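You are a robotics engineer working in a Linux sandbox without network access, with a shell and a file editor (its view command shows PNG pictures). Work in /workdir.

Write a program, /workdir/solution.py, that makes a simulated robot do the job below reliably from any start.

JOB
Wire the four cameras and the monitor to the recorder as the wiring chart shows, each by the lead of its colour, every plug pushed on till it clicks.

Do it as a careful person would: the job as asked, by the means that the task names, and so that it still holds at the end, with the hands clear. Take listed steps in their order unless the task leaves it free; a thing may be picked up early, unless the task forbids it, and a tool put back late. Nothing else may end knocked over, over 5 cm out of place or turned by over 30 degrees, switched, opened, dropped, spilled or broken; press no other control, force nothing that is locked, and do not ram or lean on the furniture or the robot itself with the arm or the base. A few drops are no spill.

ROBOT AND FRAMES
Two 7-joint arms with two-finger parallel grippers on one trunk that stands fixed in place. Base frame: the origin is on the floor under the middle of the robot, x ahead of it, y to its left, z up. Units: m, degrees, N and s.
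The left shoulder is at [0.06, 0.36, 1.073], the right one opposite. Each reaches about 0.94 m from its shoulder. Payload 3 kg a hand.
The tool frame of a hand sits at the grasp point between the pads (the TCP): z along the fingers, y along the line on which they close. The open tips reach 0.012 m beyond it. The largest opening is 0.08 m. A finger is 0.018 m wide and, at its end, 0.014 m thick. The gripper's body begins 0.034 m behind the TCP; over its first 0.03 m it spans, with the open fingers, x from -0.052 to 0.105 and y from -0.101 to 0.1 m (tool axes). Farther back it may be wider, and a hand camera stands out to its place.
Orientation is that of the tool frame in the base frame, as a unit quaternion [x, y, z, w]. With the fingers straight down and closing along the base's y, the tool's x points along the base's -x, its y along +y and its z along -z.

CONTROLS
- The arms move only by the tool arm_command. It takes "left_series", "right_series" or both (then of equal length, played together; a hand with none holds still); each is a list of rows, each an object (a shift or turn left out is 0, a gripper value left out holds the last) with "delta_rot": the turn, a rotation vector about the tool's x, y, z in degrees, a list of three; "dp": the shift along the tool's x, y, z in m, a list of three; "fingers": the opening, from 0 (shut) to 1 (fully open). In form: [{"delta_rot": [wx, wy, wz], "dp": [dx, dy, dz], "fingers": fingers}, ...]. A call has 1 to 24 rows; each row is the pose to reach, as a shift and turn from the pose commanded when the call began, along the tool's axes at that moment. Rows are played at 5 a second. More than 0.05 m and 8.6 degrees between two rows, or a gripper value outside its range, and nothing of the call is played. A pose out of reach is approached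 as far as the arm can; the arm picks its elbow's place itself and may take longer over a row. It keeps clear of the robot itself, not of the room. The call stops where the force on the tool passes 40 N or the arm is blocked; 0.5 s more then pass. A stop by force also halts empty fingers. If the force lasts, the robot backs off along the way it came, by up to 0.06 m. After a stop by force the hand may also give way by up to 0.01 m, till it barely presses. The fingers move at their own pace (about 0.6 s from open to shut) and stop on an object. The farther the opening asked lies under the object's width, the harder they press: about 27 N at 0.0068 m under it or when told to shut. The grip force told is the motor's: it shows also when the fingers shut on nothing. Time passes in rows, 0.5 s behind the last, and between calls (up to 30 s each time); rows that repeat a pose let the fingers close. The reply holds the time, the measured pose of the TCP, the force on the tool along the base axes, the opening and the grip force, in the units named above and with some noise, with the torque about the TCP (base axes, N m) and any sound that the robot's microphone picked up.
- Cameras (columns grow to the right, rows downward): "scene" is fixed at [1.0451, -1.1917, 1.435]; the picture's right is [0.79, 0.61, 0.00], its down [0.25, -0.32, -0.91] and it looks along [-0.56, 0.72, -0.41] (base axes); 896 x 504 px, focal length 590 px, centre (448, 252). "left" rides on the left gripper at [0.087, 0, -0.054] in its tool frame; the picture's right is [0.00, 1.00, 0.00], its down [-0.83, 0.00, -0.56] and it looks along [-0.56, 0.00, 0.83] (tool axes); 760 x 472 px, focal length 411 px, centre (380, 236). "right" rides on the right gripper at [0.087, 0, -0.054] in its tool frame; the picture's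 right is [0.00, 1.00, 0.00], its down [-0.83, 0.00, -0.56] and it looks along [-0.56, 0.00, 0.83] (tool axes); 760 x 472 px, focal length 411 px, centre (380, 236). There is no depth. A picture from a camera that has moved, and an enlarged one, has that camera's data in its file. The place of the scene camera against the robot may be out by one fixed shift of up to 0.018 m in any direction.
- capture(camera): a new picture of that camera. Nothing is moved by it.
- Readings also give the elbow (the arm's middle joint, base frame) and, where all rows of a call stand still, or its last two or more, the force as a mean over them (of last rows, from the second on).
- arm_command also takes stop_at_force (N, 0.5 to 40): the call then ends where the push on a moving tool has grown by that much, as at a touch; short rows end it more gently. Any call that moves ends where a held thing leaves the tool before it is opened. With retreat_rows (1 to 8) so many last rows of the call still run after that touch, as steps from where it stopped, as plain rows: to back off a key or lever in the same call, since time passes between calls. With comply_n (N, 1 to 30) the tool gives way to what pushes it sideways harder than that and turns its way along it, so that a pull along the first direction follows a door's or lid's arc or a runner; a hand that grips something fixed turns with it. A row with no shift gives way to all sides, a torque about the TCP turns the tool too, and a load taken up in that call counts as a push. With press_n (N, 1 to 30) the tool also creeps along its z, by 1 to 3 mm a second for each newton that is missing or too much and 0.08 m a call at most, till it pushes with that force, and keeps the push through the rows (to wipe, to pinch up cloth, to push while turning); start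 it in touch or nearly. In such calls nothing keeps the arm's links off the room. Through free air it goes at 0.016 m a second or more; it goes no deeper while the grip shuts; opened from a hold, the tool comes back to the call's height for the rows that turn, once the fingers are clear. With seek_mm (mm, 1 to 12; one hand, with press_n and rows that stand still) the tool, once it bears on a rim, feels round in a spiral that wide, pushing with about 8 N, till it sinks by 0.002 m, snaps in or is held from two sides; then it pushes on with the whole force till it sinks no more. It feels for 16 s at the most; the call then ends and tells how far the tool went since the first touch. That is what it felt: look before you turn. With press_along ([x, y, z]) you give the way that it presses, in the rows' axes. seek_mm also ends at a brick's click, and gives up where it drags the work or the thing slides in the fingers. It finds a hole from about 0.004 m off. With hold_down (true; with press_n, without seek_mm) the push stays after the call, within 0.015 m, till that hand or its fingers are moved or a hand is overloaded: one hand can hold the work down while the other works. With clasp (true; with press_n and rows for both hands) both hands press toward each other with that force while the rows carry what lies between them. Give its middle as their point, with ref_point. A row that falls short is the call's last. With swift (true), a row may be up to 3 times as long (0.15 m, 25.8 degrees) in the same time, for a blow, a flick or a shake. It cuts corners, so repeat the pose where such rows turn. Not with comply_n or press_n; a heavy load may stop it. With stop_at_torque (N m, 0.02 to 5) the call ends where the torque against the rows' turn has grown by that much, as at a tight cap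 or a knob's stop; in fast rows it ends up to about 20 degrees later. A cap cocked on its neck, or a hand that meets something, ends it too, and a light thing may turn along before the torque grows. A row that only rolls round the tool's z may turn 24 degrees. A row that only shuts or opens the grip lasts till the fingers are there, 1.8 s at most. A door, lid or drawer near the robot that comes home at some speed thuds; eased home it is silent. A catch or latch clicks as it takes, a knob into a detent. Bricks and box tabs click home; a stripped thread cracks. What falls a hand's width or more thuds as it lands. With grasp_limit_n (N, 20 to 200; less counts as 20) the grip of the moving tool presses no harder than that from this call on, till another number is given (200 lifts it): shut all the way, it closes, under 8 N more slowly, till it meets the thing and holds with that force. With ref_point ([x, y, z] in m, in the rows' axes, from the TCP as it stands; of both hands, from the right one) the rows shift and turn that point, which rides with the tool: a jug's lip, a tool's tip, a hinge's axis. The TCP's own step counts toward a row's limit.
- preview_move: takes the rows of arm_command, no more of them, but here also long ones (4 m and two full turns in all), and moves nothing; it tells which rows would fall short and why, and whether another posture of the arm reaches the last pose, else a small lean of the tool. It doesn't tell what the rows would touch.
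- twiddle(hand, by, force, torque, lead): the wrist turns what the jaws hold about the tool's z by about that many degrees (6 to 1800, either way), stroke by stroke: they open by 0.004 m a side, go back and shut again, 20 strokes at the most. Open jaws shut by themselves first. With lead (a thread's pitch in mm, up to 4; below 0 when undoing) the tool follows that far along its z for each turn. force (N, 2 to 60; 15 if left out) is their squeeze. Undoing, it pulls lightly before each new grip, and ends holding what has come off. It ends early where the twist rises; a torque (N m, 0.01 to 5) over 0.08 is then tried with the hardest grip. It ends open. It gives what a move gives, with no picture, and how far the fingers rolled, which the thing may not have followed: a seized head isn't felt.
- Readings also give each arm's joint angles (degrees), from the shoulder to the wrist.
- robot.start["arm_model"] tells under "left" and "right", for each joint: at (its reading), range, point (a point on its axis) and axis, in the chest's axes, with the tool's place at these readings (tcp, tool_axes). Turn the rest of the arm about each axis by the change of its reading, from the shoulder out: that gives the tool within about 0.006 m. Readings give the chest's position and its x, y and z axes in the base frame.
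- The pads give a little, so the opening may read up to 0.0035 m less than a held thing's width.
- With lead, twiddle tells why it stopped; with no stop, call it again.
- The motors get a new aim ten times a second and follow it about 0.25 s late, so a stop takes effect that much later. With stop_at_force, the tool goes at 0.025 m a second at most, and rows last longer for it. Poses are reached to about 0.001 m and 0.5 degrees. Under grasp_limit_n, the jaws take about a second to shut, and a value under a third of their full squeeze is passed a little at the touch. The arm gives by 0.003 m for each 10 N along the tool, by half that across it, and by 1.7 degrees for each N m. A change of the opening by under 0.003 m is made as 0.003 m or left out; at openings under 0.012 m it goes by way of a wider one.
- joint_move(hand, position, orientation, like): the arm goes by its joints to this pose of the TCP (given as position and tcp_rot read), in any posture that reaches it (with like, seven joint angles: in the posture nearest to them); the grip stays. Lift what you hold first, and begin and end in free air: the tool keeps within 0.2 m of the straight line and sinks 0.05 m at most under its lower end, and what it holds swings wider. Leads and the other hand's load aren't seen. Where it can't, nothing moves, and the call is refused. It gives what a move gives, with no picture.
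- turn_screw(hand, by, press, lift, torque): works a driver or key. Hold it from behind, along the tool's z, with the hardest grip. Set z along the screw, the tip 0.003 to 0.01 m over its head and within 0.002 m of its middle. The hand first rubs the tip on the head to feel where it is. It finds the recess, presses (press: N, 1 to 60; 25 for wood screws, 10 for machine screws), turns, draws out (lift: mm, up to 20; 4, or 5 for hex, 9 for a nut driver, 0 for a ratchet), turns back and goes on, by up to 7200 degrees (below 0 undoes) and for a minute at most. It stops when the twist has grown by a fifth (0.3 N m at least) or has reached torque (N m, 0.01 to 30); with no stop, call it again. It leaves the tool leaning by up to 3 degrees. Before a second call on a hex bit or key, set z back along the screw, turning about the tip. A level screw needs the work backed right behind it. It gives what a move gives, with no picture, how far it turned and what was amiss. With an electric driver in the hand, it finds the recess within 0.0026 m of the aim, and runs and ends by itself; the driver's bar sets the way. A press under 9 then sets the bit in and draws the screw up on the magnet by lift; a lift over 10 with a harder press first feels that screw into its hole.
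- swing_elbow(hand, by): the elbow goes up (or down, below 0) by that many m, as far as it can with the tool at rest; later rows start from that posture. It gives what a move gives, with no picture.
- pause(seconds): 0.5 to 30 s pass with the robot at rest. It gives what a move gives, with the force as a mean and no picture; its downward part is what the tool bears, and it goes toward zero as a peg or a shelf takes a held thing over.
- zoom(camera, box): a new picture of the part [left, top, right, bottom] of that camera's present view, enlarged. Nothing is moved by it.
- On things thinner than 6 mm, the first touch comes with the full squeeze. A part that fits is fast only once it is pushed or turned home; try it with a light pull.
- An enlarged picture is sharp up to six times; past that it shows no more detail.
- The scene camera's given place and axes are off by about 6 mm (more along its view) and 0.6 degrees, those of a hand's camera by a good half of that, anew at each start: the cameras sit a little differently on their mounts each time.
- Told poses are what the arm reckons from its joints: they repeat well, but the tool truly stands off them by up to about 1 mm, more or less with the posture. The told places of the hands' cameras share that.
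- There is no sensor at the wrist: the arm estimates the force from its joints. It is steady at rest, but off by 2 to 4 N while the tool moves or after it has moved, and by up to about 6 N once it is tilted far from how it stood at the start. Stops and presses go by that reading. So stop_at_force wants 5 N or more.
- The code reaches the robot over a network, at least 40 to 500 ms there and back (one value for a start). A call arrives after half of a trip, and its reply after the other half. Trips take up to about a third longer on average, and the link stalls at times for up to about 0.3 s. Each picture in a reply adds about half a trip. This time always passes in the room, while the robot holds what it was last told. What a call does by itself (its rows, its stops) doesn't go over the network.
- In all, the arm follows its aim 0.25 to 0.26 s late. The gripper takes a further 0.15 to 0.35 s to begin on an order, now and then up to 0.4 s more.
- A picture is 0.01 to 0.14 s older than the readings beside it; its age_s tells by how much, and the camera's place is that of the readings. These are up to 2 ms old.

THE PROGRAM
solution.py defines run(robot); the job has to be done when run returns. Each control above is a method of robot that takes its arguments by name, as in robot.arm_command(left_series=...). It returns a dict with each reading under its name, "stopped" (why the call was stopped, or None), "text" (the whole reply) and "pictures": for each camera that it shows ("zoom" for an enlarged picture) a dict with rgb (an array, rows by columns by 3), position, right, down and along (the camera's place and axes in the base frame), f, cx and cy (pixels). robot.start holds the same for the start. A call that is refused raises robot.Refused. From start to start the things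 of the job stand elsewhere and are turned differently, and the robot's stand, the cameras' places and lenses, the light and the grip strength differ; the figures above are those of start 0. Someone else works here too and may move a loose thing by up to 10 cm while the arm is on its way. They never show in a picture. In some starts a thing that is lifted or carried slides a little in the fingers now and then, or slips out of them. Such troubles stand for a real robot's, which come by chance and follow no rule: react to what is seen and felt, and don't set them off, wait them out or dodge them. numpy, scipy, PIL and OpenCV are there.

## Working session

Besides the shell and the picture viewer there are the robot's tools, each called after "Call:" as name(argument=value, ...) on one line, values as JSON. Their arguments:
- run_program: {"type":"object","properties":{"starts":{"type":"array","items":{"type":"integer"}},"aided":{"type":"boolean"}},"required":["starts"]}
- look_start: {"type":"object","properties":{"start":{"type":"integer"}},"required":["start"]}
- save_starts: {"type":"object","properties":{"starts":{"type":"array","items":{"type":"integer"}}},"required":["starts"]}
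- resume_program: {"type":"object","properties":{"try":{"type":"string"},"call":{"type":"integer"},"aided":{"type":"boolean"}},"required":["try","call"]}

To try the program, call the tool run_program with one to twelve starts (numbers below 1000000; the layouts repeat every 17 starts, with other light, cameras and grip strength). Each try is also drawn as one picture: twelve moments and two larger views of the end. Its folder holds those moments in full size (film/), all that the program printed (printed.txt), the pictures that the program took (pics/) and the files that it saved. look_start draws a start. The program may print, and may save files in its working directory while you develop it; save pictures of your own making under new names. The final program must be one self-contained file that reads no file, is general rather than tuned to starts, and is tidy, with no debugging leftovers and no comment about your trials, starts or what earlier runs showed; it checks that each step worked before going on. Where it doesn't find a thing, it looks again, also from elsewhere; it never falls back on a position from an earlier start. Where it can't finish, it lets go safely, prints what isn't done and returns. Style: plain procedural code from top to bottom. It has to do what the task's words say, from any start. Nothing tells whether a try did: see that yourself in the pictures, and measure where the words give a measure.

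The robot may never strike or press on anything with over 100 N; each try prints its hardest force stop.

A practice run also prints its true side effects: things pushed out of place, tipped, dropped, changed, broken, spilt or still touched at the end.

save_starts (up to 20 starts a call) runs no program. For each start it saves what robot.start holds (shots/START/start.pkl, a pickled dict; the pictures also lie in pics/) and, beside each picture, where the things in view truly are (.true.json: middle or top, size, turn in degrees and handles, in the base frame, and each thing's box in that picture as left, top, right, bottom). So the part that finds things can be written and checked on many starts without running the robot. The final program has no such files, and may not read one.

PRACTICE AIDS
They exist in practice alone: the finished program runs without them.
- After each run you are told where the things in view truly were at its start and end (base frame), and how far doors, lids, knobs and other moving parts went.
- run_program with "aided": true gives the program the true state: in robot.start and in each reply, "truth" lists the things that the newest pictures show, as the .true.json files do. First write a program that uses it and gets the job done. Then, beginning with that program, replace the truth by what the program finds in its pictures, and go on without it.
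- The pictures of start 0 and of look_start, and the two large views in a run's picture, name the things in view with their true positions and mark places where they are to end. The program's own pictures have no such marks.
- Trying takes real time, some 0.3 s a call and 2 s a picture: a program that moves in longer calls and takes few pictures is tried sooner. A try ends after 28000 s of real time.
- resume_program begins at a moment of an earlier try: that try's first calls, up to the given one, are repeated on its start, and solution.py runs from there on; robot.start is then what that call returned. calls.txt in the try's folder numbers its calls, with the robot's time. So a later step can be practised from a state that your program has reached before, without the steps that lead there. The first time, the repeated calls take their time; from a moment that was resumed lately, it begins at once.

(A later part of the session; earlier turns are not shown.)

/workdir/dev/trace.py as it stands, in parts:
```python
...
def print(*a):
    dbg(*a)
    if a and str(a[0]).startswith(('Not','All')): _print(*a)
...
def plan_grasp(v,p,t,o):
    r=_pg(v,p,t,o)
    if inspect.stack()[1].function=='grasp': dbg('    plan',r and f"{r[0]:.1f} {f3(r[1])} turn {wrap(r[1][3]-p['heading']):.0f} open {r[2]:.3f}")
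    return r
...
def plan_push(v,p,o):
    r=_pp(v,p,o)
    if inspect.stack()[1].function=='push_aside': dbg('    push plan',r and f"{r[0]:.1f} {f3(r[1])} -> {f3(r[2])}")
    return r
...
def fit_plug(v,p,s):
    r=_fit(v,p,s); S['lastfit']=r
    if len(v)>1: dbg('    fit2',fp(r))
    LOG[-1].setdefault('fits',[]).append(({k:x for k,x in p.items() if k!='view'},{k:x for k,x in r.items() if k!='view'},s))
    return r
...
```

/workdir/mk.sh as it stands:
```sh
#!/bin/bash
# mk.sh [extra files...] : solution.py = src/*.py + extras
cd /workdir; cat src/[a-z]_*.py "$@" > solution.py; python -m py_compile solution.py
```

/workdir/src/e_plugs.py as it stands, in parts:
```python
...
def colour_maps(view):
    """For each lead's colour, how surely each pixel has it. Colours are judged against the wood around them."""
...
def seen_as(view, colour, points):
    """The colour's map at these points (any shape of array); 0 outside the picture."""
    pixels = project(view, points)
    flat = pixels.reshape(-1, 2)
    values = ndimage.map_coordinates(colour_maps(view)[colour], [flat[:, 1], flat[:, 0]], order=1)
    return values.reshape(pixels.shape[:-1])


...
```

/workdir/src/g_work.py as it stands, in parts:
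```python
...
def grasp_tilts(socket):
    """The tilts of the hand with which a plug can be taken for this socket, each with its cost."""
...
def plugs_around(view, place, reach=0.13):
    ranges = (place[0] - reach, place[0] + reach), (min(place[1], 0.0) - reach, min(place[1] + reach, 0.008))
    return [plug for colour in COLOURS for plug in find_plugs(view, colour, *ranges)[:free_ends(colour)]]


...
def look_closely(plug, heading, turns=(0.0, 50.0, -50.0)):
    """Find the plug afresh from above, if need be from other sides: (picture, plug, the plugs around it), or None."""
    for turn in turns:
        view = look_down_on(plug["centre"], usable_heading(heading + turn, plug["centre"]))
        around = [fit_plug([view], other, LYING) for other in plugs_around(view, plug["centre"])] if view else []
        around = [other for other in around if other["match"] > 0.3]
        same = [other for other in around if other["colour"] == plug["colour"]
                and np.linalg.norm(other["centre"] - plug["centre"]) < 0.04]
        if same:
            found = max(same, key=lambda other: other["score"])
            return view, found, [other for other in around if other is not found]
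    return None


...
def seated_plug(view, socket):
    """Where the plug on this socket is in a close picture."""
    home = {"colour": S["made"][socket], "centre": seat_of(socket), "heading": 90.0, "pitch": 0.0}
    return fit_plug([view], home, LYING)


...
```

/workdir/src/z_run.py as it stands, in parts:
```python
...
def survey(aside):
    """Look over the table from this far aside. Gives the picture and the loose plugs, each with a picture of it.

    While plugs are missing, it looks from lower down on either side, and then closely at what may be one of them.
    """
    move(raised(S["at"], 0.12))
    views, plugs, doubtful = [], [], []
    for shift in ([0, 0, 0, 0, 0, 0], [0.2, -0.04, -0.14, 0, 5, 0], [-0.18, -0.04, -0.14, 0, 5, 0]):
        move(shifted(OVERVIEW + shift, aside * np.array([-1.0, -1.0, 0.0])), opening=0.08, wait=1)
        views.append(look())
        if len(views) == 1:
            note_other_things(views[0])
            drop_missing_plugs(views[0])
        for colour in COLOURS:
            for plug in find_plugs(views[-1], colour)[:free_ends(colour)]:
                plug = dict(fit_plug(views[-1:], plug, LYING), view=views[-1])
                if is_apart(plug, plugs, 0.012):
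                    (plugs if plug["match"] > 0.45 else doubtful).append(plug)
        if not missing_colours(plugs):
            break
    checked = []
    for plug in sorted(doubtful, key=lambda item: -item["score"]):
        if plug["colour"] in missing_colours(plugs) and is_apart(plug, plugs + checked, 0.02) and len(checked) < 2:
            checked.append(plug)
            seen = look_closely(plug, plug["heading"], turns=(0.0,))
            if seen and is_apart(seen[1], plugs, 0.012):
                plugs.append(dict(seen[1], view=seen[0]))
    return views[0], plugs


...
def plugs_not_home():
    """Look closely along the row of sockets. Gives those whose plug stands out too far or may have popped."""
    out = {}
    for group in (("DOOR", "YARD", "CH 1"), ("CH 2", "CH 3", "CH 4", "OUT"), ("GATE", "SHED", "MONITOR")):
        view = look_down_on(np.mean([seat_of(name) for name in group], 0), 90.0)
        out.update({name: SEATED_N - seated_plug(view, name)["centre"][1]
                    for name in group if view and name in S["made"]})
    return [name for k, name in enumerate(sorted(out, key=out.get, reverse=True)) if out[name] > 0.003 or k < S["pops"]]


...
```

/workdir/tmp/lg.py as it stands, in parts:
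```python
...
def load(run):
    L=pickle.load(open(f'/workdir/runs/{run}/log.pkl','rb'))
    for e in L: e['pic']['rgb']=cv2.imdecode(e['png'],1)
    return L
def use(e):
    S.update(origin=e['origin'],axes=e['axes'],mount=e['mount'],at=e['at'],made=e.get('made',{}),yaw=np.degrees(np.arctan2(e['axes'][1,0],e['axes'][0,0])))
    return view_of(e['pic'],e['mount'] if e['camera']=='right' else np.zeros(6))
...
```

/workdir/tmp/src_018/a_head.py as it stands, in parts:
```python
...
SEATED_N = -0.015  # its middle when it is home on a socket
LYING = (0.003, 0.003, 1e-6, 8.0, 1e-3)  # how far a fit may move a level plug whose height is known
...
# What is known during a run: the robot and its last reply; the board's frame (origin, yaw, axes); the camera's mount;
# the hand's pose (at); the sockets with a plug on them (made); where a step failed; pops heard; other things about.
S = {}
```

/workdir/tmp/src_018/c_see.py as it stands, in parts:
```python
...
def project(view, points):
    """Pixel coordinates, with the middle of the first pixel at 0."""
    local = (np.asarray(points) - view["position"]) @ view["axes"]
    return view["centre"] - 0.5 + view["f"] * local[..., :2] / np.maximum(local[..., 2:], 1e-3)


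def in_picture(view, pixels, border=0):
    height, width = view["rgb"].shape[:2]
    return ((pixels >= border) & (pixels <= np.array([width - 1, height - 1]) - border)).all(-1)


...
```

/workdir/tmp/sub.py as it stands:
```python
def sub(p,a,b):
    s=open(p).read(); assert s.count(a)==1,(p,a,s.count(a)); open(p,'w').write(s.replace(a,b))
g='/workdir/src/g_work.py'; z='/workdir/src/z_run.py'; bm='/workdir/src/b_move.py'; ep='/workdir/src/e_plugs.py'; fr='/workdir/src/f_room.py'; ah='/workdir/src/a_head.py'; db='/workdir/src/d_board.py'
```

View /workdir/tmp/a.png

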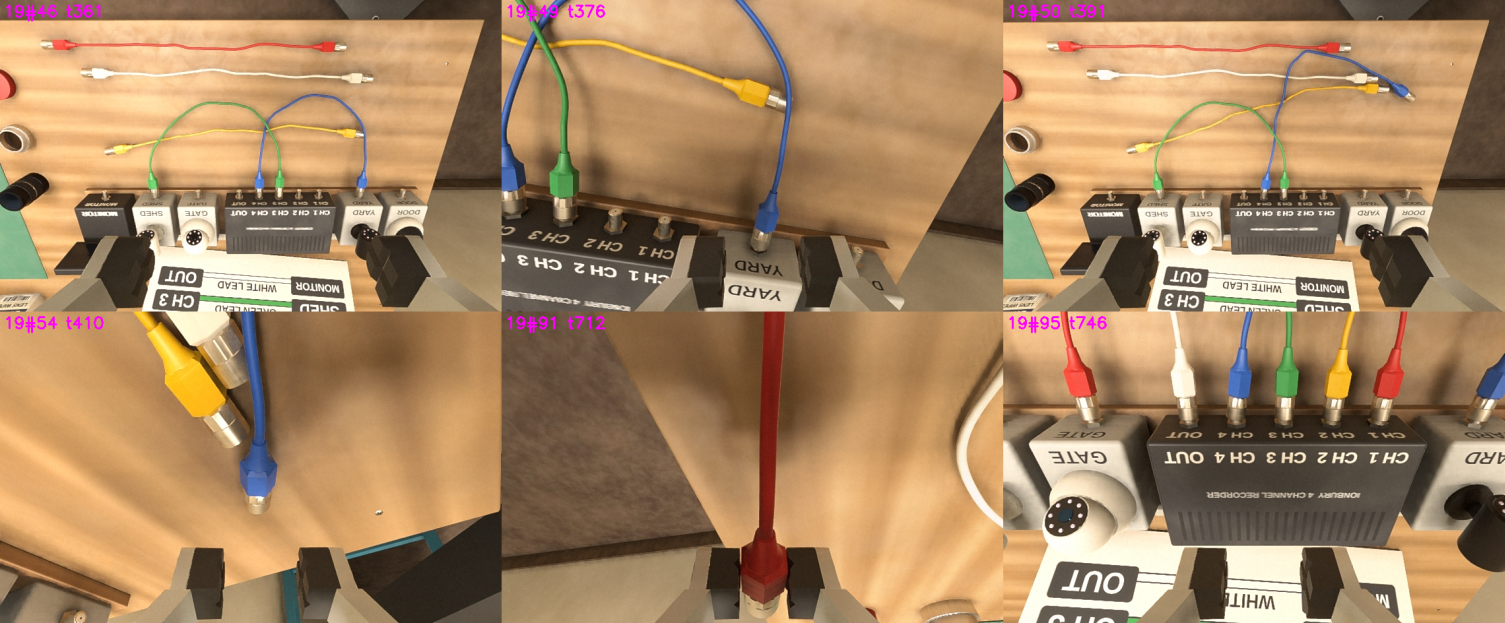

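```bash
cd /workdir && python - <<'E'
exec(open('tmp/sub.py').read())
sub(ep,'''    """The colour's map at these points (any shape of array); 0 outside the picture."""
    pixels = project(view, points)
    flat = pixels.reshape(-1, 2)
    values = ndimage.map_coordinates(colour_maps(view)[colour], [flat[:, 1], flat[:, 0]], order=1)
    return values.reshape(pixels.shape[:-1])
''','''    """The colour's map at these points (any shape of array); outside the picture that of its wider one, or 0."""
    flat = np.reshape(points, (-1, 3))
    pixels = project(view, flat)
    values = ndimage.map_coordinates(colour_maps(view)[colour], [pixels[:, 1], pixels[:, 0]], order=1)
    if "wider" in view:
        outside = ~in_picture(view, pixels)
        values[outside] = seen_as(view["wider"], colour, flat[outside])
    return values.reshape(np.shape(points)[:-1])
''')
sub(g,'''            return view, found, [other for other in around if other is not found]
''','''            return dict(view, wider=S["overview"]), found, [other for other in around if other is not found]
''')
sub(z,'''        if len(views) == 1:
''','''        if len(views) == 1:
            S["overview"] = views[0]
''')
sub(z,'''    """Look closely along the row of sockets. Gives those whose plug stands out too far or may have popped."""
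    out = {}
''','''    """Look closely along the row of sockets. Gives those whose plug stands out, sits askew or may have popped."""
    plugs = {}
''')
sub(z,'''        out.update({name: SEATED_N - seated_plug(view, name)["centre"][1]
                    for name in group if view and name in S["made"]})
    return [name for k, name in enumerate(sorted(out, key=out.get, reverse=True)) if out[name] > 0.003 or k < S["pops"]]
''','''        plugs.update({name: seated_plug(view, name) for name in group if view and name in S["made"]})
    return [name for k, name in enumerate(sorted(plugs, key=lambda name: plugs[name]["centre"][1]))
            if plugs[name]["centre"][1] < SEATED_N - 0.003 or abs(plugs[name]["heading"] - 90.0) > 5.5 or k < S["pops"]]
''')
sub(ah,'''# the hand's pose (at); the sockets with a plug on them (made); where a step failed; pops heard; other things about.
''','''# the hand's pose (at); the last overview; the sockets with a plug on (made); where steps failed; pops; other things.
''')
E
./mk.sh dev/log.py dev/trace.py; awk 'length>120 {print FILENAME": "FNR": "length}' src/*.py; python - <<'E'
exec(open('/workdir/tmp/lg.py').read())
np.set_printoptions(suppress=True,linewidth=200,precision=3)
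L=load('018_start119'); o=use(L[46]); v=use(L[49])
P=[fit_plug([v],p,LYING) for p in plugs_around(v,np.array([-0.126,-0.103,0.008]))]; P=[p for p in P if p['match']>0.3]
y=[p for p in P if p['colour']=='yellow'][0]; others=[p for p in P if p is not y]
print(plan_push(v,y,others)); print(plan_push(dict(v,wider=o),y,others)); print(plan_push(o,y,others))
print(plan_grasp(v,y,grasp_tilts('DOOR'),others))
E
```

```text
(np.float64(4.296517554149032), array([-0.074, -0.094,  0.013, 81.952,  0.   ,  0.   ]), array([-0.087, -0.186,  0.013, 81.952,  0.   ,  0.   ]))
(np.float64(5.963289066819247), array([ -0.125,  -0.078,   0.017, 101.952,   0.   ,   0.   ]), array([ -0.12 ,  -0.101,   0.017, 101.952,   0.   ,   0.   ]))
(np.float64(3.9108550306113954), array([ -0.125,  -0.078,   0.017, 101.952,   0.   ,   0.   ]), array([ -0.121,  -0.096,   0.017, 101.952,   0.   ,   0.   ]))
(np.float64(9.905239045023919), array([ -0.119,  -0.103,   0.015, 180.952,  10.   ,   0.   ]), np.float64(0.027150082944753722))
```

```bash
cd /workdir && ls && wc -l src/*.py solution.py && cat mk.sh && ls runs | tail -20
```

```text
__pycache__
dev
mk.sh
pics
runs
shots
solution.py
src
start0
tmp
    50 src/a_head.py
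   116 src/b_move.py
    51 src/c_see.py
   125 src/d_board.py
    84 src/e_chart.py
   235 src/e_plugs.py
   118 src/f_room.py
   425 src/g_work.py
   158 src/z_run.py
  1470 solution.py
  2832 total
#!/bin/bash
# mk.sh [extra files...] : solution.py = src/*.py + extras
cd /workdir; cat src/[a-z]_*.py "$@" > solution.py; python -m py_compile solution.py
016_start102
016_start103
016_start104
016_start105
017_start104
017_start106
017_start107
017_start108
017_start109
017_start110
017_start111
017_start112
018_start104
018_start113
018_start114
018_start115
018_start116
018_start117
018_start118
018_start119
```

```bash
cd /workdir && cat src/a_head.py src/b_move.py src/c_see.py
```

```text
"""Wire four cameras and a monitor to a recorder as the wiring chart shows.

The right arm does the work. Places are given in the frame of the board that carries the devices: u along the row of
sockets, n the way a plug is pushed on, h up from the table, with the origin under the tip of the middle socket.
A pose of the hand is (u, n, h, heading, tilt, roll): heading is the way its camera faces, counted from u toward n,
tilt swings the fingers that way and roll swings them to the left of it.
"""
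from itertools import permutations

import cv2
import numpy as np
from scipy import ndimage
from scipy.optimize import least_squares, minimize
from scipy.spatial.transform import Rotation

# The board and its devices (m).
SOCKETS = {"DOOR": -0.230, "YARD": -0.150, "CH 1": -0.074, "CH 2": -0.037, "CH 3": 0.0, "CH 4": 0.037, "OUT": 0.074,
           "GATE": 0.150, "SHED": 0.230, "MONITOR": 0.322}
SOCKET_H = 0.0335
BOX_TOP = 0.067
TABLE_Z = 0.74
LABELS = ((-0.6, 0.0), (1.0, 1.48))  # the two labels of a row of the chart, in lengths of the stripe between them

# A plug: the radius of its coloured part along its axis from its middle; the metal sleeve ends 0.025 ahead.
PROFILE = [(-0.034, 0.0021), (-0.026, 0.0021), (-0.026, 0.003), (-0.017, 0.0045), (-0.012, 0.0072), (-0.0105, 0.008),
           (0.007, 0.008)]
PLUG_H = 0.008  # its axis above the table when it lies there
SEATED_N = -0.015  # its middle when it is home on a socket
LYING = (0.003, 0.003, 1e-6, 8.0, 1e-3)  # how far a fit may move a level plug whose height is known
COLOURS = ("red", "yellow", "green", "blue", "white")

AREA = ((-0.42, 0.56), (-0.38, 0.06))  # where loose things are looked for, in u and n
SHOULDER = np.array([0.06, -0.36, 1.073])
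CAMERA = np.array([0.087, 0.0, -0.054])  # in the tool's frame
OPENING = 0.027  # the opening that takes a plug from the table
RELEASE = 0.023  # the opening that lets a plug go between its neighbours
LEAD = 0.405  # from the hand to the far tip of a lead that hangs from it
HANGS_BEHIND = 0.055  # how far behind the hand it hangs
LEASH = 0.37  # how far behind the hand a lead's other plug is drawn over the table
HANGING_H = 0.445  # with the hand this high it swings clear of what lies on the table
OVERVIEW = np.array([0.05, -0.19, 0.40, 90.0, -10.0, 0.0])

FINGERS_DOWN = np.diag([-1.0, 1.0, -1.0])
UP = np.array([0.0, 0.0, 1.0])

# What is known during a run: the robot and its last reply; the board's frame (origin, yaw, axes); the camera's mount;
# the hand's pose (at); the last overview; the sockets with a plug on (made); where steps failed; pops; other things.
S = {}


# --------------------------------------------------------------------------------------------------------------- moving

def tool_axes(heading, tilt=0.0, roll=0.0):
    """The tool's axes as columns; arrays of angles give a stack of them."""
    angles = np.stack(np.broadcast_arrays(heading, roll, np.negative(tilt)), -1)
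    return Rotation.from_euler("ZXY", angles, degrees=True).as_matrix() @ FINGERS_DOWN


def way(heading):
    return np.array([np.cos(np.radians(heading)), np.sin(np.radians(heading)), 0.0 * heading])


def wrap(angle):
    return (angle + 180.0) % 360.0 - 180.0


def set_frame(origin, yaw):
    """Take this as the board's frame and restate the hand's pose in it."""
    near = S["at"][3] + S["yaw"] - yaw if "at" in S else -yaw
    S["origin"], S["yaw"] = np.array(origin, float), yaw
    S["axes"] = Rotation.from_euler("z", yaw, degrees=True).as_matrix()
    S["at"] = measured_pose(near)


def measured_pose(near_heading):
    position = S["axes"].T @ (np.array(S["reply"]["right_position"]) - S["origin"])
    axes = S["axes"].T @ Rotation.from_quat(S["reply"]["right_tcp_rot"]).as_matrix()
    heading, roll, pitch = Rotation.from_matrix(axes @ FINGERS_DOWN).as_euler("ZXY", degrees=True)
    return np.r_[position, near_heading + wrap(heading - near_heading), -pitch, roll]


def rows_to(poses):
    axes = tool_axes(*S["at"][3:])
    return [{"dp": (axes.T @ (pose[:3] - S["at"][:3])).tolist(),
             "delta_rot": Rotation.from_matrix(axes.T @ tool_axes(*pose[3:])).as_rotvec(degrees=True).tolist()}
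            for pose in poses]


def steps_through(stations, step, turn):
    poses, last = [], S["at"]
    for station in stations:
        change = np.asarray(station, float) - last
        angle = np.hypot(abs(change[3]) + 0.5 * abs(change[4]), np.hypot(change[4], change[5]))
        count = int(max(1, np.ceil(np.linalg.norm(change[:3]) / step), np.ceil(angle / turn)))
        poses += [last + change * k / count for k in range(1, count + 1)]
        last = last + change
    return poses


def move(*stations, step=0.04, turn=8.0, opening=None, wait=0, **options):
    """Take the right hand through these poses. True if nothing stopped it."""
    poses = steps_through(stations, step, turn)
    poses += [poses[-1]] * wait
    for first in range(0, len(poses), 22):
        part = poses[first:first + 22]
        rows = rows_to(part)
        if opening is not None:
            rows = [dict(row, fingers=opening / 0.08) for row in rows]
        S["reply"] = S["robot"].arm_command(right_series=rows, **options)
        S["pops"] += S["reply"]["text"].count("pop")
        S["at"] = part[-1]
        now = measured_pose(S["at"][3])
        astray = np.linalg.norm(now[:3] - S["at"][:3]) > 0.006 or np.abs(now[3:] - S["at"][3:]).max() > 3.0
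        held_off = np.linalg.norm(S["reply"]["right_contact_force"]) > 6.0
        if S["reply"]["stopped"] or "press_n" in options or (astray and not held_off):
            S["at"] = now
        if S["reply"]["stopped"] or astray:
            return False
    return True


def move_exactly(*stations, **options):
    """As move, and what the hand then still misses of the last pose is made up."""
    if not move(*stations, wait=1, **options):
        return False
    now = measured_pose(S["at"][3])
    goal, S["at"] = S["at"], now
    if np.linalg.norm(now[:3] - goal[:3]) > 0.0005 or np.abs(now[3:] - goal[3:]).max() > 0.5:
        return move(goal, wait=1)
    return True


def along_glide(start, goal, shares):
    """The hand's poses at these shares of the way on which a hanging lead goes straight."""
    first, last = [shifted(pose, -HANGS_BEHIND * way(pose[3])) for pose in (start, goal)]
    return np.array([shifted(pose, HANGS_BEHIND * way(pose[3])) for pose in first + shares[:, None] * (last - first)])


def glide(goal):
    """Carry a hanging lead to this pose. The speed changes over one period of its swing, so it comes to rest."""
    start = S["at"]
    length = np.linalg.norm(goal[:3] - start[:3] - HANGS_BEHIND * (way(goal[3]) - way(start[3])))
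    rows = max(length / 0.025, abs(goal[3] - start[3]) / 7.0, 1.0)
    parts = int(np.ceil(rows / 17))
    shares = np.cumsum(np.convolve(np.ones(int(np.ceil(rows / parts))), np.ones(6)))
    return all(move(*along_glide(start, goal, (part + shares / shares[-1]) / parts)) for part in range(parts))


def shifted(pose, shift):
    return np.r_[pose[:3] + np.asarray(shift), pose[3:]]


def raised(pose, height):
    return shifted(pose, UP * max(0.0, height - pose[2]))


def park_left_arm():
    start = S["reply"]
    axes = Rotation.from_quat(start["left_tcp_rot"]).as_matrix()
    shift = axes.T @ (np.array([0.25, 0.62, 1.15]) - start["left_position"])
    turn = Rotation.from_matrix(axes.T @ tool_axes(60.0)).as_rotvec(degrees=True)
    count = int(min(24, max(np.linalg.norm(shift) / 0.045, np.linalg.norm(turn) / 8.0) + 1))
    S["reply"] = S["robot"].arm_command(left_series=[
        {"dp": (shift * k / count).tolist(), "delta_rot": (turn * k / count).tolist()} for k in range(1, count + 1)])


# ------------------------------------------------------------------------------------------------------------- pictures

def view_of(picture, mount=np.zeros(6), origin=None, axes=None):
    """A picture with its camera in the board's frame, corrected for the way the camera sits on its mount."""
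    origin, axes = (S["origin"], S["axes"]) if origin is None else (origin, axes)
    told = np.stack([picture["right"], picture["down"], picture["along"]], 1)
    return {"rgb": picture["rgb"], "f": picture["f"], "centre": np.array([picture["cx"], picture["cy"]]),
            "position": axes.T @ (picture["position"] + told @ mount[:3] - origin),
            "axes": axes.T @ told @ Rotation.from_rotvec(mount[3:]).as_matrix()}


def take_picture(camera="right", box=None):
    reply = S["robot"].capture(camera=camera) if box is None else S["robot"].zoom(camera=camera, box=box)
    return next(iter(reply["pictures"].values()))


def look(box=None):
    return view_of(take_picture(box=box), S["mount"])


def project(view, points):
    """Pixel coordinates, with the middle of the first pixel at 0."""
    local = (np.asarray(points) - view["position"]) @ view["axes"]
    return view["centre"] - 0.5 + view["f"] * local[..., :2] / np.maximum(local[..., 2:], 1e-3)


def in_picture(view, pixels, border=0):
    height, width = view["rgb"].shape[:2]
    return ((pixels >= border) & (pixels <= np.array([width - 1, height - 1]) - border)).all(-1)


def behind_fingers(view, points):
    """Which points the open fingers may hide from a hand's camera."""
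    local = (np.asarray(points) - view["position"]) @ view["axes"]
    return (local[..., 1] > 0.24 * local[..., 2]) & (np.abs(local[..., 0]) > 0.29 * local[..., 2])


def sample(image, pixels):
    pixels = np.asarray(pixels, np.float32)
    return cv2.remap(image, pixels[..., 0], pixels[..., 1], cv2.INTER_LINEAR, borderMode=cv2.BORDER_REPLICATE)


def level_grid(u_range, n_range, height, cell):
    u, n = np.meshgrid(np.arange(*u_range, cell), np.arange(*n_range, cell))
    return np.dstack([u, n, np.full(u.shape, height)])


def blur(image, sigma):
    return cv2.GaussianBlur(np.asarray(image, np.float32), (0, 0), sigma)
```

```bash
cd /workdir && cat src/d_board.py src/e_chart.py src/e_plugs.py
```

```text
# ------------------------------------------------------------------------------------------------------------ the board

def guess_board(pictures):
    """Likely frames (score, origin, yaw) of the board, best first: a dark box between light ones, wood in front."""
    cell = 0.005
    grid = level_grid((0.1, 1.3), (-0.8, 0.8), TABLE_Z + BOX_TOP, cell)
    votes, weight = np.zeros(grid.shape), np.full(grid.shape[:2], 0.05)
    for camera, picture in pictures:
        view = view_of(picture, origin=np.zeros(3), axes=np.eye(3))
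        pixels = project(view, grid)
        seen = in_picture(view, pixels) & ~(behind_fingers(view, grid) & (camera != "scene"))
        red, green, blue = np.moveaxis(np.log(sample(blur(view["rgb"], 1.2), pixels) + 4.0), -1, 0)
        brown = seen & (red - blue > 0.4) & (red - blue < 0.95) & (green > 4.5)
        if brown.sum() > 200:
            warmth, level = red - blue - np.median((red - blue)[brown]), green - np.median(green[brown])
            grey = np.clip((-0.15 - warmth) / 0.15, 0, 1)
            bright = np.clip((level + 0.6) / 0.3, 0, 1)
            trust = seen * (0.4 if camera == "scene" else 1.0)
            votes += trust[..., None] * np.dstack([grey * (1 - bright), grey * bright, (1 - grey) * bright])
            weight += trust
    dark, light, wood = np.moveaxis((votes / weight[..., None]).astype(np.float32), -1, 0)
    parts = [(dark, [(-0.10, 0.10, 0.018, 0.12)]), (dark, [(-0.10, -0.07, 0.02, 0.12), (0.07, 0.10, 0.02, 0.12)]),
             (light, [(-0.265, -0.195, 0.018, 0.045), (-0.185, -0.115, 0.018, 0.045)]),
             (light, [(0.115, 0.185, 0.018, 0.09), (0.195, 0.26, 0.018, 0.05)]), (dark, [(0.28, 0.365, 0.02, 0.06)]),
             (wood, [(-0.15, 0.3, -0.14, -0.06)]), (1 - dark, [(-0.09, 0.09, 0.125, 0.15)])]
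    x, y = np.meshgrid(*[np.arange(-76, 77) * cell] * 2)
    found = []
    for yaw in np.arange(-150.0, -0.1, 2.5):
        u, n = x * way(yaw)[0] + y * way(yaw)[1], y * way(yaw)[0] - x * way(yaw)[1]
        score = 0.0
        for image, boxes in parts:
            mask = sum((u > u0) & (u < u1) & (n > n0) & (n < n1) for u0, u1, n0, n1 in boxes)
            score = score + np.log(0.15 + cv2.filter2D(image, -1, (mask / mask.sum()).astype(np.float32)))
        row, column = np.unravel_index(score.argmax(), score.shape)
        found.append((score.max(), np.r_[grid[row, column, :2], TABLE_Z], yaw))
    guesses = []
    for score, origin, yaw in sorted(found, key=lambda item: -item[0]):
        if all(np.linalg.norm(origin - other) > 0.04 or abs(yaw - turn) > 15 for _, other, turn in guesses):
            guesses.append((score, origin, yaw))
    return guesses


def find_pin_holes(view, names, reach, slack):
    """Pixels of the dark pin holes in the sockets' pale faces, sought up to reach from where they are expected."""
    cell, half = 0.0002, 16
    radius = np.hypot(*np.mgrid[-half:half + 1, -half:half + 1]) * cell
    template, mask = blur(radius > 0.0008, 1.5), (radius < 0.003).astype(np.float32)
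    span = int((reach + slack) / cell)
    across, upward = np.meshgrid(*[np.arange(-span - half, span + half + 1) * cell] * 2)
    grey, scores = view["rgb"].astype(np.float32).mean(2), {}
    for name in names:
        tip = np.array([SOCKETS[name], 0.0, SOCKET_H])
        if in_picture(view, project(view, tip), 15) and not behind_fingers(view, tip):
            patch = sample(grey, project(view, tip + np.dstack([across, 0 * across, upward])))
            score = np.nan_to_num(cv2.matchTemplate(patch, template, cv2.TM_CCOEFF_NORMED, mask=mask), 0, 0, 0, 0)
            scores[name] = score * (cv2.erode(blur(patch, 8.0), np.ones((3, 3)))[half:-half, half:-half] > 25)
    if not scores:
        return {}
    size = 2 * int(slack / cell) + 1
    joint = blur(sum(cv2.dilate(score, np.ones((size, size))) ** 2 for score in scores.values()), size / 4)
    middle = np.array(np.unravel_index(joint.argmax(), joint.shape))
    holes = {}
    for name, score in scores.items():
        low = np.maximum(middle - size // 2 - 2, 0)
        window = score[low[0]:low[0] + size + 4, low[1]:low[1] + size + 4]
        if window.max() > 0.7:
            peak = ndimage.center_of_mass(np.maximum(window - window.max() + 0.05, 0))
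            rise, aside = (low + peak - span) * cell
            holes[name] = project(view, [SOCKETS[name] + aside, 0.0, SOCKET_H + rise])
    return holes


def adjust_frame(sightings, guess):
    """Fit the board's frame and the camera's mount to the pin holes seen. Gives their misses in pixels."""
    def misses(x):
        axes = Rotation.from_euler("z", x[9], degrees=True).as_matrix()
        return np.concatenate([
            project(view_of(picture, x[:6], x[6:9], axes), [[SOCKETS[name], 0, SOCKET_H] for name in holes])
            - list(holes.values()) for picture, holes in sightings if holes])

    prior, spread = np.r_[np.zeros(6), guess], np.array([0.005] * 3 + [0.012] * 3 + [0.02, 0.02, 0.004, 3.0])
    fit = least_squares(lambda x: np.r_[misses(x).ravel(), 0.5 * (x - prior) / spread],
                        np.r_[S["mount"], S["origin"], S["yaw"]], x_scale=spread, loss="soft_l1", f_scale=0.7).x
    S["mount"] = fit[:6]
    set_frame(fit[6:9], fit[9])
    return np.linalg.norm(misses(fit), axis=1)


def measure_board(origin, yaw):
    """Look at the sockets from several sides. True if they are where this guess has them, now known exactly."""
    S["mount"] = np.zeros(6)
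    set_frame(origin, yaw)
    stations = [(0.0, -0.09, 0.115, 90, 15, 0), (-0.06, -0.07, 0.10, 60, 15, 0), (0.0, -0.07, 0.11, 90, 10, 25),
                (0.0, -0.06, 0.115, 90, -3, 0), (0.0, -0.07, 0.11, 90, 10, -25), (0.06, -0.07, 0.10, 120, 15, 0),
                (0.02, -0.08, 0.115, 90, 33, 0), (0.20, -0.09, 0.11, 90, 22, 0)]
    move(raised(np.array(stations[0], float), 0.25), opening=0.08)
    sightings = []
    for station in stations:
        move(station, wait=1)
        picture = take_picture()
        first = not sightings
        holes = find_pin_holes(view_of(picture, S["mount"]), list(SOCKETS)[2:7] if first else SOCKETS,
                               *((0.013, 0.009) if first else (0.009, 0.003)))
        if first and len(holes) < 4:
            return False
        sightings.append((picture, holes))
        adjust_frame(sightings, np.r_[origin, yaw])
    sightings = [(picture, find_pin_holes(view_of(picture, S["mount"]), SOCKETS, 0.0005, 0.001))
                 for picture, _ in sightings]
    misses = adjust_frame(sightings, np.r_[origin, yaw])
    return len({name for _, holes in sightings for name in holes}) >= 8 and np.median(misses) < 3.0


def find_board():
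    guesses = [guess[1:] for guess in guess_board(S["robot"].start["pictures"].items())[:2]]
    guesses += [(np.array([0.1, -0.25, TABLE_Z]) + 0.65 * way(ahead), ahead - 90.0) for ahead in (25.0, 0.0, 55.0)]
    for origin, yaw in guesses:
        set_frame(origin, yaw)
        move(raised(S["at"], 0.3), OVERVIEW + [0, 0.03, 0, 0, 12, 0], opening=0.08, wait=1)
        score, origin, yaw = guess_board([("right", take_picture())])[0]
        if score > -1.5 and measure_board(origin, yaw):
            return True
    return False


# ------------------------------------------------------------------------------------------------------------ the chart

def find_stripes(rgb):
    """The ends of the coloured stripes that run between two dark labels in an upright picture, by colour."""
    hue, saturation, value = np.moveaxis(cv2.cvtColor(blur(rgb, 0.7) / 255, cv2.COLOR_RGB2HSV), -1, 0)
    stripes = {}
    for colour, middle, width, least in (("red", 0, 18, 0.55), ("yellow", 46, 12, 0.52), ("green", 125, 45, 0.3),
                                         ("blue", 225, 30, 0.35)):
        labels, _ = ndimage.label((np.abs(wrap(hue - middle)) < width) & (saturation > least) & (value > 0.25))
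        for index, box in enumerate(ndimage.find_objects(labels), 1):
            y, x = np.nonzero(labels[box] == index)
            if np.ptp(x) > 60 and len(x) < 0.1 * np.ptp(x) ** 2:
                x, y = x + box[1].start, y + box[0].start
                left, right = [np.array([end, np.polyval(np.polyfit(x, y, 1), end)]) for end in (x.min(), x.max())]
                beyond, below = [sample(value, left + np.array(shares)[None, :, None] * (right - left) + [0, down])
                                 for shares, down in (([-0.02, 1.02], 0.0), ([0.05, 0.5, 0.95], 0.075 * np.ptp(x)))]
                if beyond.max() < 0.65 * below.min():
                    stripes[colour] = np.array([left, right])
    return stripes


def word_shape(ink):
    """A word without its gaps and its last letter, each brought to one size, as one vector of length 1."""
    word = ink[(ink > 0.5).any(1)].astype(np.float32)
    letters, count = ndimage.label((word > 0.5).any(0))
    parts = [blur(cv2.resize(word[:, columns], size, interpolation=cv2.INTER_AREA), 1.5).ravel()
             for columns, size in ((letters > 0, (80, 20)), (letters == count, (20, 20)))]
    return np.concatenate([(part - part.mean()) / (np.std(part) * np.sqrt(2 * len(part)) + 1e-6) for part in parts])


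def read_labels(labels, names):
    """Which of these names each label (light on dark) shows, or None if that is not clear."""
    samples = [[word_shape(cv2.putText(np.zeros((120, 600), np.uint8), name, (20, 90), font, 3.0, 255, 10) / 255)
                for name in names] for font in (cv2.FONT_HERSHEY_DUPLEX, cv2.FONT_HERSHEY_COMPLEX)]
    shapes = []
    for label in labels:
        ink = ramp(label, *np.percentile(label, [10, 95]))
        pieces, _ = ndimage.label(ink > 0.5)
        ink[np.isin(pieces, np.r_[0, pieces[0], pieces[-1], pieces[:, 0], pieces[:, -1]])] = 0.0
        if (ink > 0.5).sum() < 100:
            return None
        shapes.append(word_shape(ink))
    alike = (np.array(samples) @ np.array(shapes).T).max(0).T
    orders = sorted(permutations(range(len(names))), key=lambda order: -alike[:, order].trace())
    clear = alike[:, orders[0]].trace() - alike[:, orders[1]].trace() > 0.2
    return [names[k] for k in orders[0]] if clear else None


def chart_in(picture):
    """For each colour the two sockets that this picture of the chart joins by it, or None."""
    rgb = picture["rgb"][::-1, ::-1].copy()
    stripes = find_stripes(rgb)
    if len(stripes) < 4:
        return None
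    levels = np.array([ends[:, 1].mean() for ends in stripes.values()])
    rows = np.round((levels - levels.min()) / max(np.diff(np.sort(levels)).min(), 1.0)).astype(int)
    if rows.max() > 4 or len(set(rows)) < 4:
        return None
    sheet = np.array([[side, row] for row in rows for side in (0.0, 1.0)])
    warp = cv2.findHomography(sheet, np.vstack(list(stripes.values())))[0]
    grey = rgb.astype(np.float32).mean(2)

    def label(row, left, right):
        spots = np.dstack(np.meshgrid(np.arange(left, right, 0.003), row + np.arange(-0.6, 0.26, 0.012)))
        return sample(grey, cv2.perspectiveTransform(spots, warp))

    spare = [row for row in range(rows.max() - 4, 5) if row not in rows]
    rows = np.r_[rows, min(spare, key=lambda row: max(np.median(label(row, *ends)) for ends in LABELS))]
    devices = read_labels([label(row, *LABELS[0]) for row in rows], ["DOOR", "YARD", "GATE", "SHED", "MONITOR"])
    inputs = read_labels([label(row, *LABELS[1]) for row in rows], ["CH 1", "CH 2", "CH 3", "CH 4", "OUT"])
    return dict(zip(list(stripes) + ["white"], zip(devices, inputs))) if devices and inputs else None


def read_chart():
    """Look at the chart behind the board, from other places too if need be."""
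    for u, n, h, tilt in ((0.05, -0.08, 0.40, 20.0), (0.05, -0.04, 0.44, 12.0), (0.14, -0.08, 0.40, 20.0),
                          (-0.04, -0.08, 0.40, 20.0), (0.05, -0.06, 0.33, 28.0)):
        move(np.array([u, n, h, 90.0, tilt, 0.0]), opening=0.08, wait=1)
        chart = chart_in(take_picture())
        if chart:
            return chart
    return None


# ------------------------------------------------------------------------------------------------------------ the leads

def ramp(value, low, high):
    return np.clip((value - low) / (high - low), 0.0, 1.0).astype(np.float32)


def colour_maps(view):
    """For each lead's colour, how surely each pixel has it. Colours are judged against the wood around them."""
    if "maps" not in view:
        rgb = blur(view["rgb"], 0.6)
        log = np.log(rgb + 8.0)
        spots = project(view, level_grid((-0.3, 0.42), (-0.27, -0.01), 0.0, 0.004))
        tones = sample(log, spots)[in_picture(view, spots)]
        tones = tones if len(tones) > 50 else log[::8, ::8].reshape(-1, 3)
        wood = np.median(tones[tones[:, 0] >= np.percentile(tones[:, 0], 30)], 0)
        apart = log - wood
        bare = ((np.abs(np.diff(apart)).max(-1) < 0.16) & (np.abs(apart[..., 1] + 0.1) < 0.45)).astype(np.float32)
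        for sigma in (4.0, 2.5):  # in the shade a white lead passes for wood at first; the second round leaves it out
            small = cv2.resize(np.dstack([apart * bare[..., None], bare]), None, fx=0.125, fy=0.125,
                               interpolation=cv2.INTER_AREA)
            around = cv2.resize(blur(small, sigma), log.shape[1::-1])
            red, green, blue = np.moveaxis(apart - around[..., :3] / (around[..., 3:] + 0.02), -1, 0)
            pale = 1.5 * blue - red
            bare *= pale < 0.18
        rg, gb = red - green, green - blue
        lit = ramp(np.maximum(np.maximum(red, green), blue), -1.3, -0.9)
        cold = ramp(log[..., 2] - log[..., 0], 0.0, 0.3) * ramp(-gb, 0.3, 0.5) * lit
        # Glare washes yellow out: it is judged more keenly where bright, and takes in the burnt-out spots amid it.
        yellow = (ramp(gb * (1.0 + 1.3 * ramp(rgb[..., 1], 215.0, 250.0)), 0.14, 0.4) * ramp(-np.abs(rg), -0.42, -0.3)
                  * ramp(green, -0.75, -0.5))
        burnt = ramp(rgb[..., 1], 245.0, 252.0) * ramp(green, 0.04, 0.09) * np.maximum(
            cv2.morphologyEx(yellow, cv2.MORPH_CLOSE, np.ones((15, 15))),
            cv2.dilate(yellow, np.ones((9, 9))) * ramp(-rgb[..., 2], -228.0, -212.0))
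        view["maps"] = {
            "wood": ramp(-np.maximum(np.abs(rg), np.abs(gb)), -0.22, -0.14) * ramp(green, -0.55, -0.4),
            "red": lit * ramp(rg, 0.22, 0.55),
            "green": lit * ramp(-rg, 0.25, 0.55) * ramp(gb, -0.2, -0.05),
            "blue": cold,
            "yellow": np.maximum(yellow, burnt),
            "white": ramp(pale, 0.2, 0.4) * ramp(-gb, 0.0, 0.06) * ramp(green, -0.5, -0.25)
            * (1 - cv2.dilate(cold, np.ones((5, 5)))) * (1 - burnt)}
    return view["maps"]


def seen_as(view, colour, points):
    """The colour's map at these points (any shape of array); outside the picture that of its wider one, or 0."""
    flat = np.reshape(points, (-1, 3))
    pixels = project(view, flat)
    values = ndimage.map_coordinates(colour_maps(view)[colour], [pixels[:, 1], pixels[:, 0]], order=1)
    if "wider" in view:
        outside = ~in_picture(view, pixels)
        values[outside] = seen_as(view["wider"], colour, flat[outside])
    return values.reshape(np.shape(points)[:-1])


def plug_scores(view, colour, centres, headings):
    """How much a plug of this colour seems to lie at each centre with each heading: up to about 1."""
    forward, left = way(headings).T, way(headings + 90.0).T

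    def shown(name, along, across):
        s, t = np.meshgrid(np.arange(along[0], along[1] + 1e-6, 0.002), across)
        spots = s[..., None] * forward[:, None, None] + t[..., None] * left[:, None, None]
        return seen_as(view, name, centres[:, None, None, None] + spots)

    body = shown(colour, (-0.010, 0.004), np.arange(-0.005, 0.006, 0.002)).mean((-1, -2))
    boot = shown(colour, (-0.026, -0.014), [0.0]).mean((-1, -2))
    tail = shown(colour, (-0.044, -0.032), np.arange(-0.004, 0.005, 0.002)).max(-2).mean(-1)
    metal = shown("white", (0.010, 0.022), [-0.003, 0.0, 0.003]).max(-2).mean(-1)
    around = (shown(colour, (-0.010, 0.010), [-0.014, -0.011, 0.011, 0.014]).mean((-1, -2))
              + shown(colour, (-0.028, -0.020), [-0.009, -0.007, 0.007, 0.009]).mean((-1, -2)))
    beyond = (shown(colour, (0.033, 0.045), np.arange(-0.004, 0.005, 0.002)).max(-2).mean(-1) if colour == "white"
              else shown(colour, (0.010, 0.022), [-0.003, 0.0, 0.003]).mean((-1, -2)))
    return body - 0.25 * (1 - boot) - 0.15 * (1 - tail) - 0.1 * (1 - metal) - 0.4 * around - 0.3 * beyond


def find_plugs(view, colour, u_range=(-0.40, 0.52), n_range=(-0.36, 0.008)):
    """Plugs of this colour that lie on the table, most certain first."""
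    grid = level_grid(u_range, n_range, PLUG_H, 0.001)
    painted = seen_as(view, colour, grid)
    for name in S["made"]:
        painted[hidden_by_plug(view, name, grid)] = 0.0
    solid = blur(painted, 3.5)
    peaks = (solid == cv2.dilate(solid, np.ones((9, 9)))) & (solid > 0.55) & (blur(painted, 14.0) < 0.5)
    labels, count = ndimage.label(peaks)
    headings = np.arange(0.0, 360.0, 7.5)
    nearby = level_grid((-0.006, 0.007), (-0.006, 0.007), 0.0, 0.002).reshape(-1, 3)
    found = []
    for row, column in ndimage.center_of_mass(peaks, labels, range(1, count + 1)):
        centres = grid[int(row), int(column)] + nearby
        if not in_picture(view, project(view, centres + 3 * nearby), 2).all():
            continue
        scores = plug_scores(view, colour, centres, headings)
        best, turn = np.unravel_index(scores.argmax(), scores.shape)
        found.append({"colour": colour, "centre": centres[best], "heading": headings[turn], "pitch": 0.0,
                      "score": scores.max()})
    plugs = []
    for plug in sorted(found, key=lambda item: -item["score"]):
        is_new = all(np.linalg.norm(plug["centre"] - other["centre"]) > 0.014
                     and np.linalg.norm(plug["centre"] - tip_of(other, 0.016)) > 0.010 for other in plugs)
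        beside = spots_around(plug["centre"][None], plug["heading"], np.arange(-0.04, 0.02, 0.003), [-0.017, 0.017])
        if plug["score"] > 0.4 and is_new and seen_as(view, "wood", beside).mean() > 0.15:
            plugs.append(plug)
    return plugs


def hidden_by_plug(view, socket, grid):
    """Which points of a level grid lie behind the plug on this socket."""
    rays = grid - view["position"]
    at_level = view["position"] + rays * (SOCKET_H - view["position"][2]) / rays[..., 2:]
    return (np.abs(at_level[..., 0] - SOCKETS[socket]) < 0.011) & (at_level[..., 1] > SEATED_N - 0.018)


def axis_of(plug):
    return way(plug["heading"]) * np.cos(np.radians(plug["pitch"])) + UP * np.sin(np.radians(plug["pitch"]))


def tip_of(plug, length=0.025):
    return plug["centre"] + length * axis_of(plug)


def outline_rings(plug):
    """Rings round the plug's coloured part, from the cable to the front of its body."""
    axis, side = axis_of(plug), way(plug["heading"] + 90.0)
    angle = np.linspace(0, 2 * np.pi, 16, endpoint=False)[:, None]
    ring = np.cos(angle) * side + np.sin(angle) * np.cross(axis, side)
    profile = PROFILE + ([(0.007, 0.0035), (0.024, 0.0035)] if plug["colour"] == "white" else [])
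    return np.array([plug["centre"] + along * axis + radius * ring for along, radius in profile])


def fit_plug(views, plug, spread):
    """Fit the plug's outline to its colour in these pictures.

    spread tells how far it may be off: along, across and up (m), in heading and in pitch (degrees).
    """
    crops = []
    for view in views:
        pixels = project(view, outline_rings(plug)).reshape(-1, 2)
        per_m = view["f"] / np.linalg.norm(plug["centre"] - view["position"])
        low, high = pixels.min(0) - 0.015 * per_m, pixels.max(0) + 0.015 * per_m
        zoom = 6000.0 / per_m
        grid = np.dstack(np.meshgrid(np.arange(low[0], high[0], 1 / zoom), np.arange(low[1], high[1], 1 / zoom)))
        gain = (2 * sample(colour_maps(view)[plug["colour"]], grid) - 1) * in_picture(view, grid)
        crops.append((view, low, zoom, blur(gain, 1.5)))
    spread = np.asarray(spread, float)
    axes = np.stack([axis_of(plug), way(plug["heading"] + 90.0), np.cross(axis_of(plug), way(plug["heading"] + 90.0))])

    def moved(x):
        return dict(plug, centre=plug["centre"] + (x * spread)[:3] @ axes, heading=plug["heading"] + x[3] * spread[3],
                    pitch=plug["pitch"] + x[4] * spread[4])

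    def agreement(x):
        rings, total, area = outline_rings(moved(x)), 0.0, 0.0
        for view, low, zoom, gain in crops:
            corners = np.round((project(view, rings) - low) * zoom * 16).astype(np.int32)
            mask = np.zeros(gain.shape, np.uint8)
            for k in range(len(corners) - 1):
                cv2.fillConvexPoly(mask, cv2.convexHull(corners[k:k + 2].reshape(-1, 2)), 1, shift=4)
            count = cv2.countNonZero(mask)
            total, area = total + cv2.mean(gain, mask)[0] * count, area + count
        return total, area

    scale = max(agreement(np.zeros(5))[1], 1.0)
    x = np.zeros(5)
    for size in (0.8, 0.3):
        x = minimize(lambda x: 0.008 * x @ x - agreement(x)[0] / scale, x, method="Nelder-Mead",
                     options={"initial_simplex": x + size * np.vstack([np.zeros(5), np.eye(5)]), "xatol": 0.02,
                              "fatol": 0.0005, "maxfev": 250}).x
    total, area = agreement(x)
    return dict(moved(x), match=total / max(area, 1.0))


def trace_cable(view, plug, length):
    """Points 4 mm apart along the cable from the plug's boot, as far as it can be followed."""
    points, heading = [tip_of(plug, -0.026)], plug["heading"] + 180.0
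    turns = np.arange(-30.0, 31.0, 5.0)
    while len(points) * 0.004 < length:
        ahead = points[-1] + np.arange(0.003, 0.016, 0.002)[:, None, None] * way(heading + turns).T
        ahead[..., 2] = max(0.003, PLUG_H - 0.0004 * len(points))
        shown = seen_as(view, plug["colour"], ahead).mean(0)
        if shown.max() < 0.2:
            break
        weights = np.maximum(shown - 0.001 * np.abs(turns) - shown.max() + 0.2, 0)
        heading += weights @ turns / weights.sum()
        points.append(np.r_[(points[-1] + 0.004 * way(heading))[:2], ahead[0, 0, 2]])
    return np.array(points)


def plug_edges(turn):
    """The edges that a plug shows from behind, as the two ends of short pieces: (along, aside, up) from its middle."""
    def ring(along, radius, angles):
        return np.c_[0 * angles + along, radius * np.sin(np.radians(angles)), radius * np.cos(np.radians(angles))]

    def hexagon(along, angles):
        return ring(along, 0.0075 / np.cos(np.radians((angles - turn) % 60 - 30)), angles)

    lines = [hexagon(-0.0101, np.arange(-150.0, 151.0, 7.5)), hexagon(0.0053, np.arange(-60.0, 61.0, 7.5)),
             ring(-0.0255, 0.0029, np.arange(-90.0, 91.0, 22.5)), ring(0.026, 0.0072, np.arange(-60.0, 61.0, 10.0))]
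    lines += [np.linspace([-0.0255, side * 0.0029, 0.0], [-0.018, side * 0.0038, 0.0], 5) for side in (1, -1)]
    return np.vstack([line[:-1] for line in lines]), np.vstack([line[1:] for line in lines])


def edge_field(view):
    """How surely an edge runs through each pixel, as a vector at twice the angle of its normal."""
    log = np.log(blur(view["rgb"], 0.9) + 12.0)
    x, y = cv2.Sobel(log, cv2.CV_32F, 1, 0) / 8, cv2.Sobel(log, cv2.CV_32F, 0, 1) / 8
    xx, xy, yy = (x * x).mean(2), (x * y).mean(2), (y * y).mean(2)
    strength = np.sqrt(xx + yy) + 1e-5
    field = blur(np.dstack([xx - yy, 2 * xy]) / (strength * (strength + 0.015))[..., None], 0.7)
    field[-2:] = 0.0
    return field


def fit_held_plug(view, pose, held):
    """Fit the plug's edges to a picture of it between the fingers. Gives the hold and how well it matches."""
    field, axes, fits = edge_field(view), tool_axes(*pose[3:]), []
    for turn in (0.0, 15.0, 30.0, 45.0):
        best, edges = held, plug_edges(turn)
        for spans, steps in (((9, 0.7, 8, 24), (3, 0.7, 0.5, 4)), ((2, 0.6, 1, 4), (0.5, 0.3, 0.25, 1))):
            ranges = [np.arange(-span, span + 1e-6, step) for span, step in zip(spans, steps)]
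            holds = best + np.stack(np.meshgrid(*ranges), -1).reshape(-1, 4) * [0.001, 0.001, 0.001, 1.0]
            plug_axes = Rotation.from_euler("y", holds[:, 3:], degrees=True).as_matrix() @ FINGERS_DOWN
            starts, ends, top = [
                project(view, pose[:3] + (holds[:, None, :3] + points @ plug_axes.swapaxes(1, 2)) @ axes.T)
                for points in (*edges, np.array([[-0.0101, 0.0, 0.008], [0.0053, 0.0, 0.008]]))]
            angle = 2 * np.arctan2((ends - starts)[..., 1], (ends - starts)[..., 0])
            found = sample(field, (starts + ends) / 2)
            # Seen along the plug, its front edges fall on its rear ones and are not counted again.
            weight = np.where(edges[0][:, 0] > 0.0, ramp(np.diff(top[..., 1]), 4.0, 16.0), 1.0)
            match = -(weight * (found[..., 0] * np.cos(angle) + found[..., 1] * np.sin(angle))).mean(1)
            score = match - 0.013 * np.minimum(((holds - held) / [0.003, 0.001, 0.005, 8.0]) ** 2, 6.0).sum(1)
            best = holds[score.argmax()]
        fits.append((score.max(), best, match[score.argmax()]))
    return max(fits, key=lambda fit: fit[0])[1:]
```

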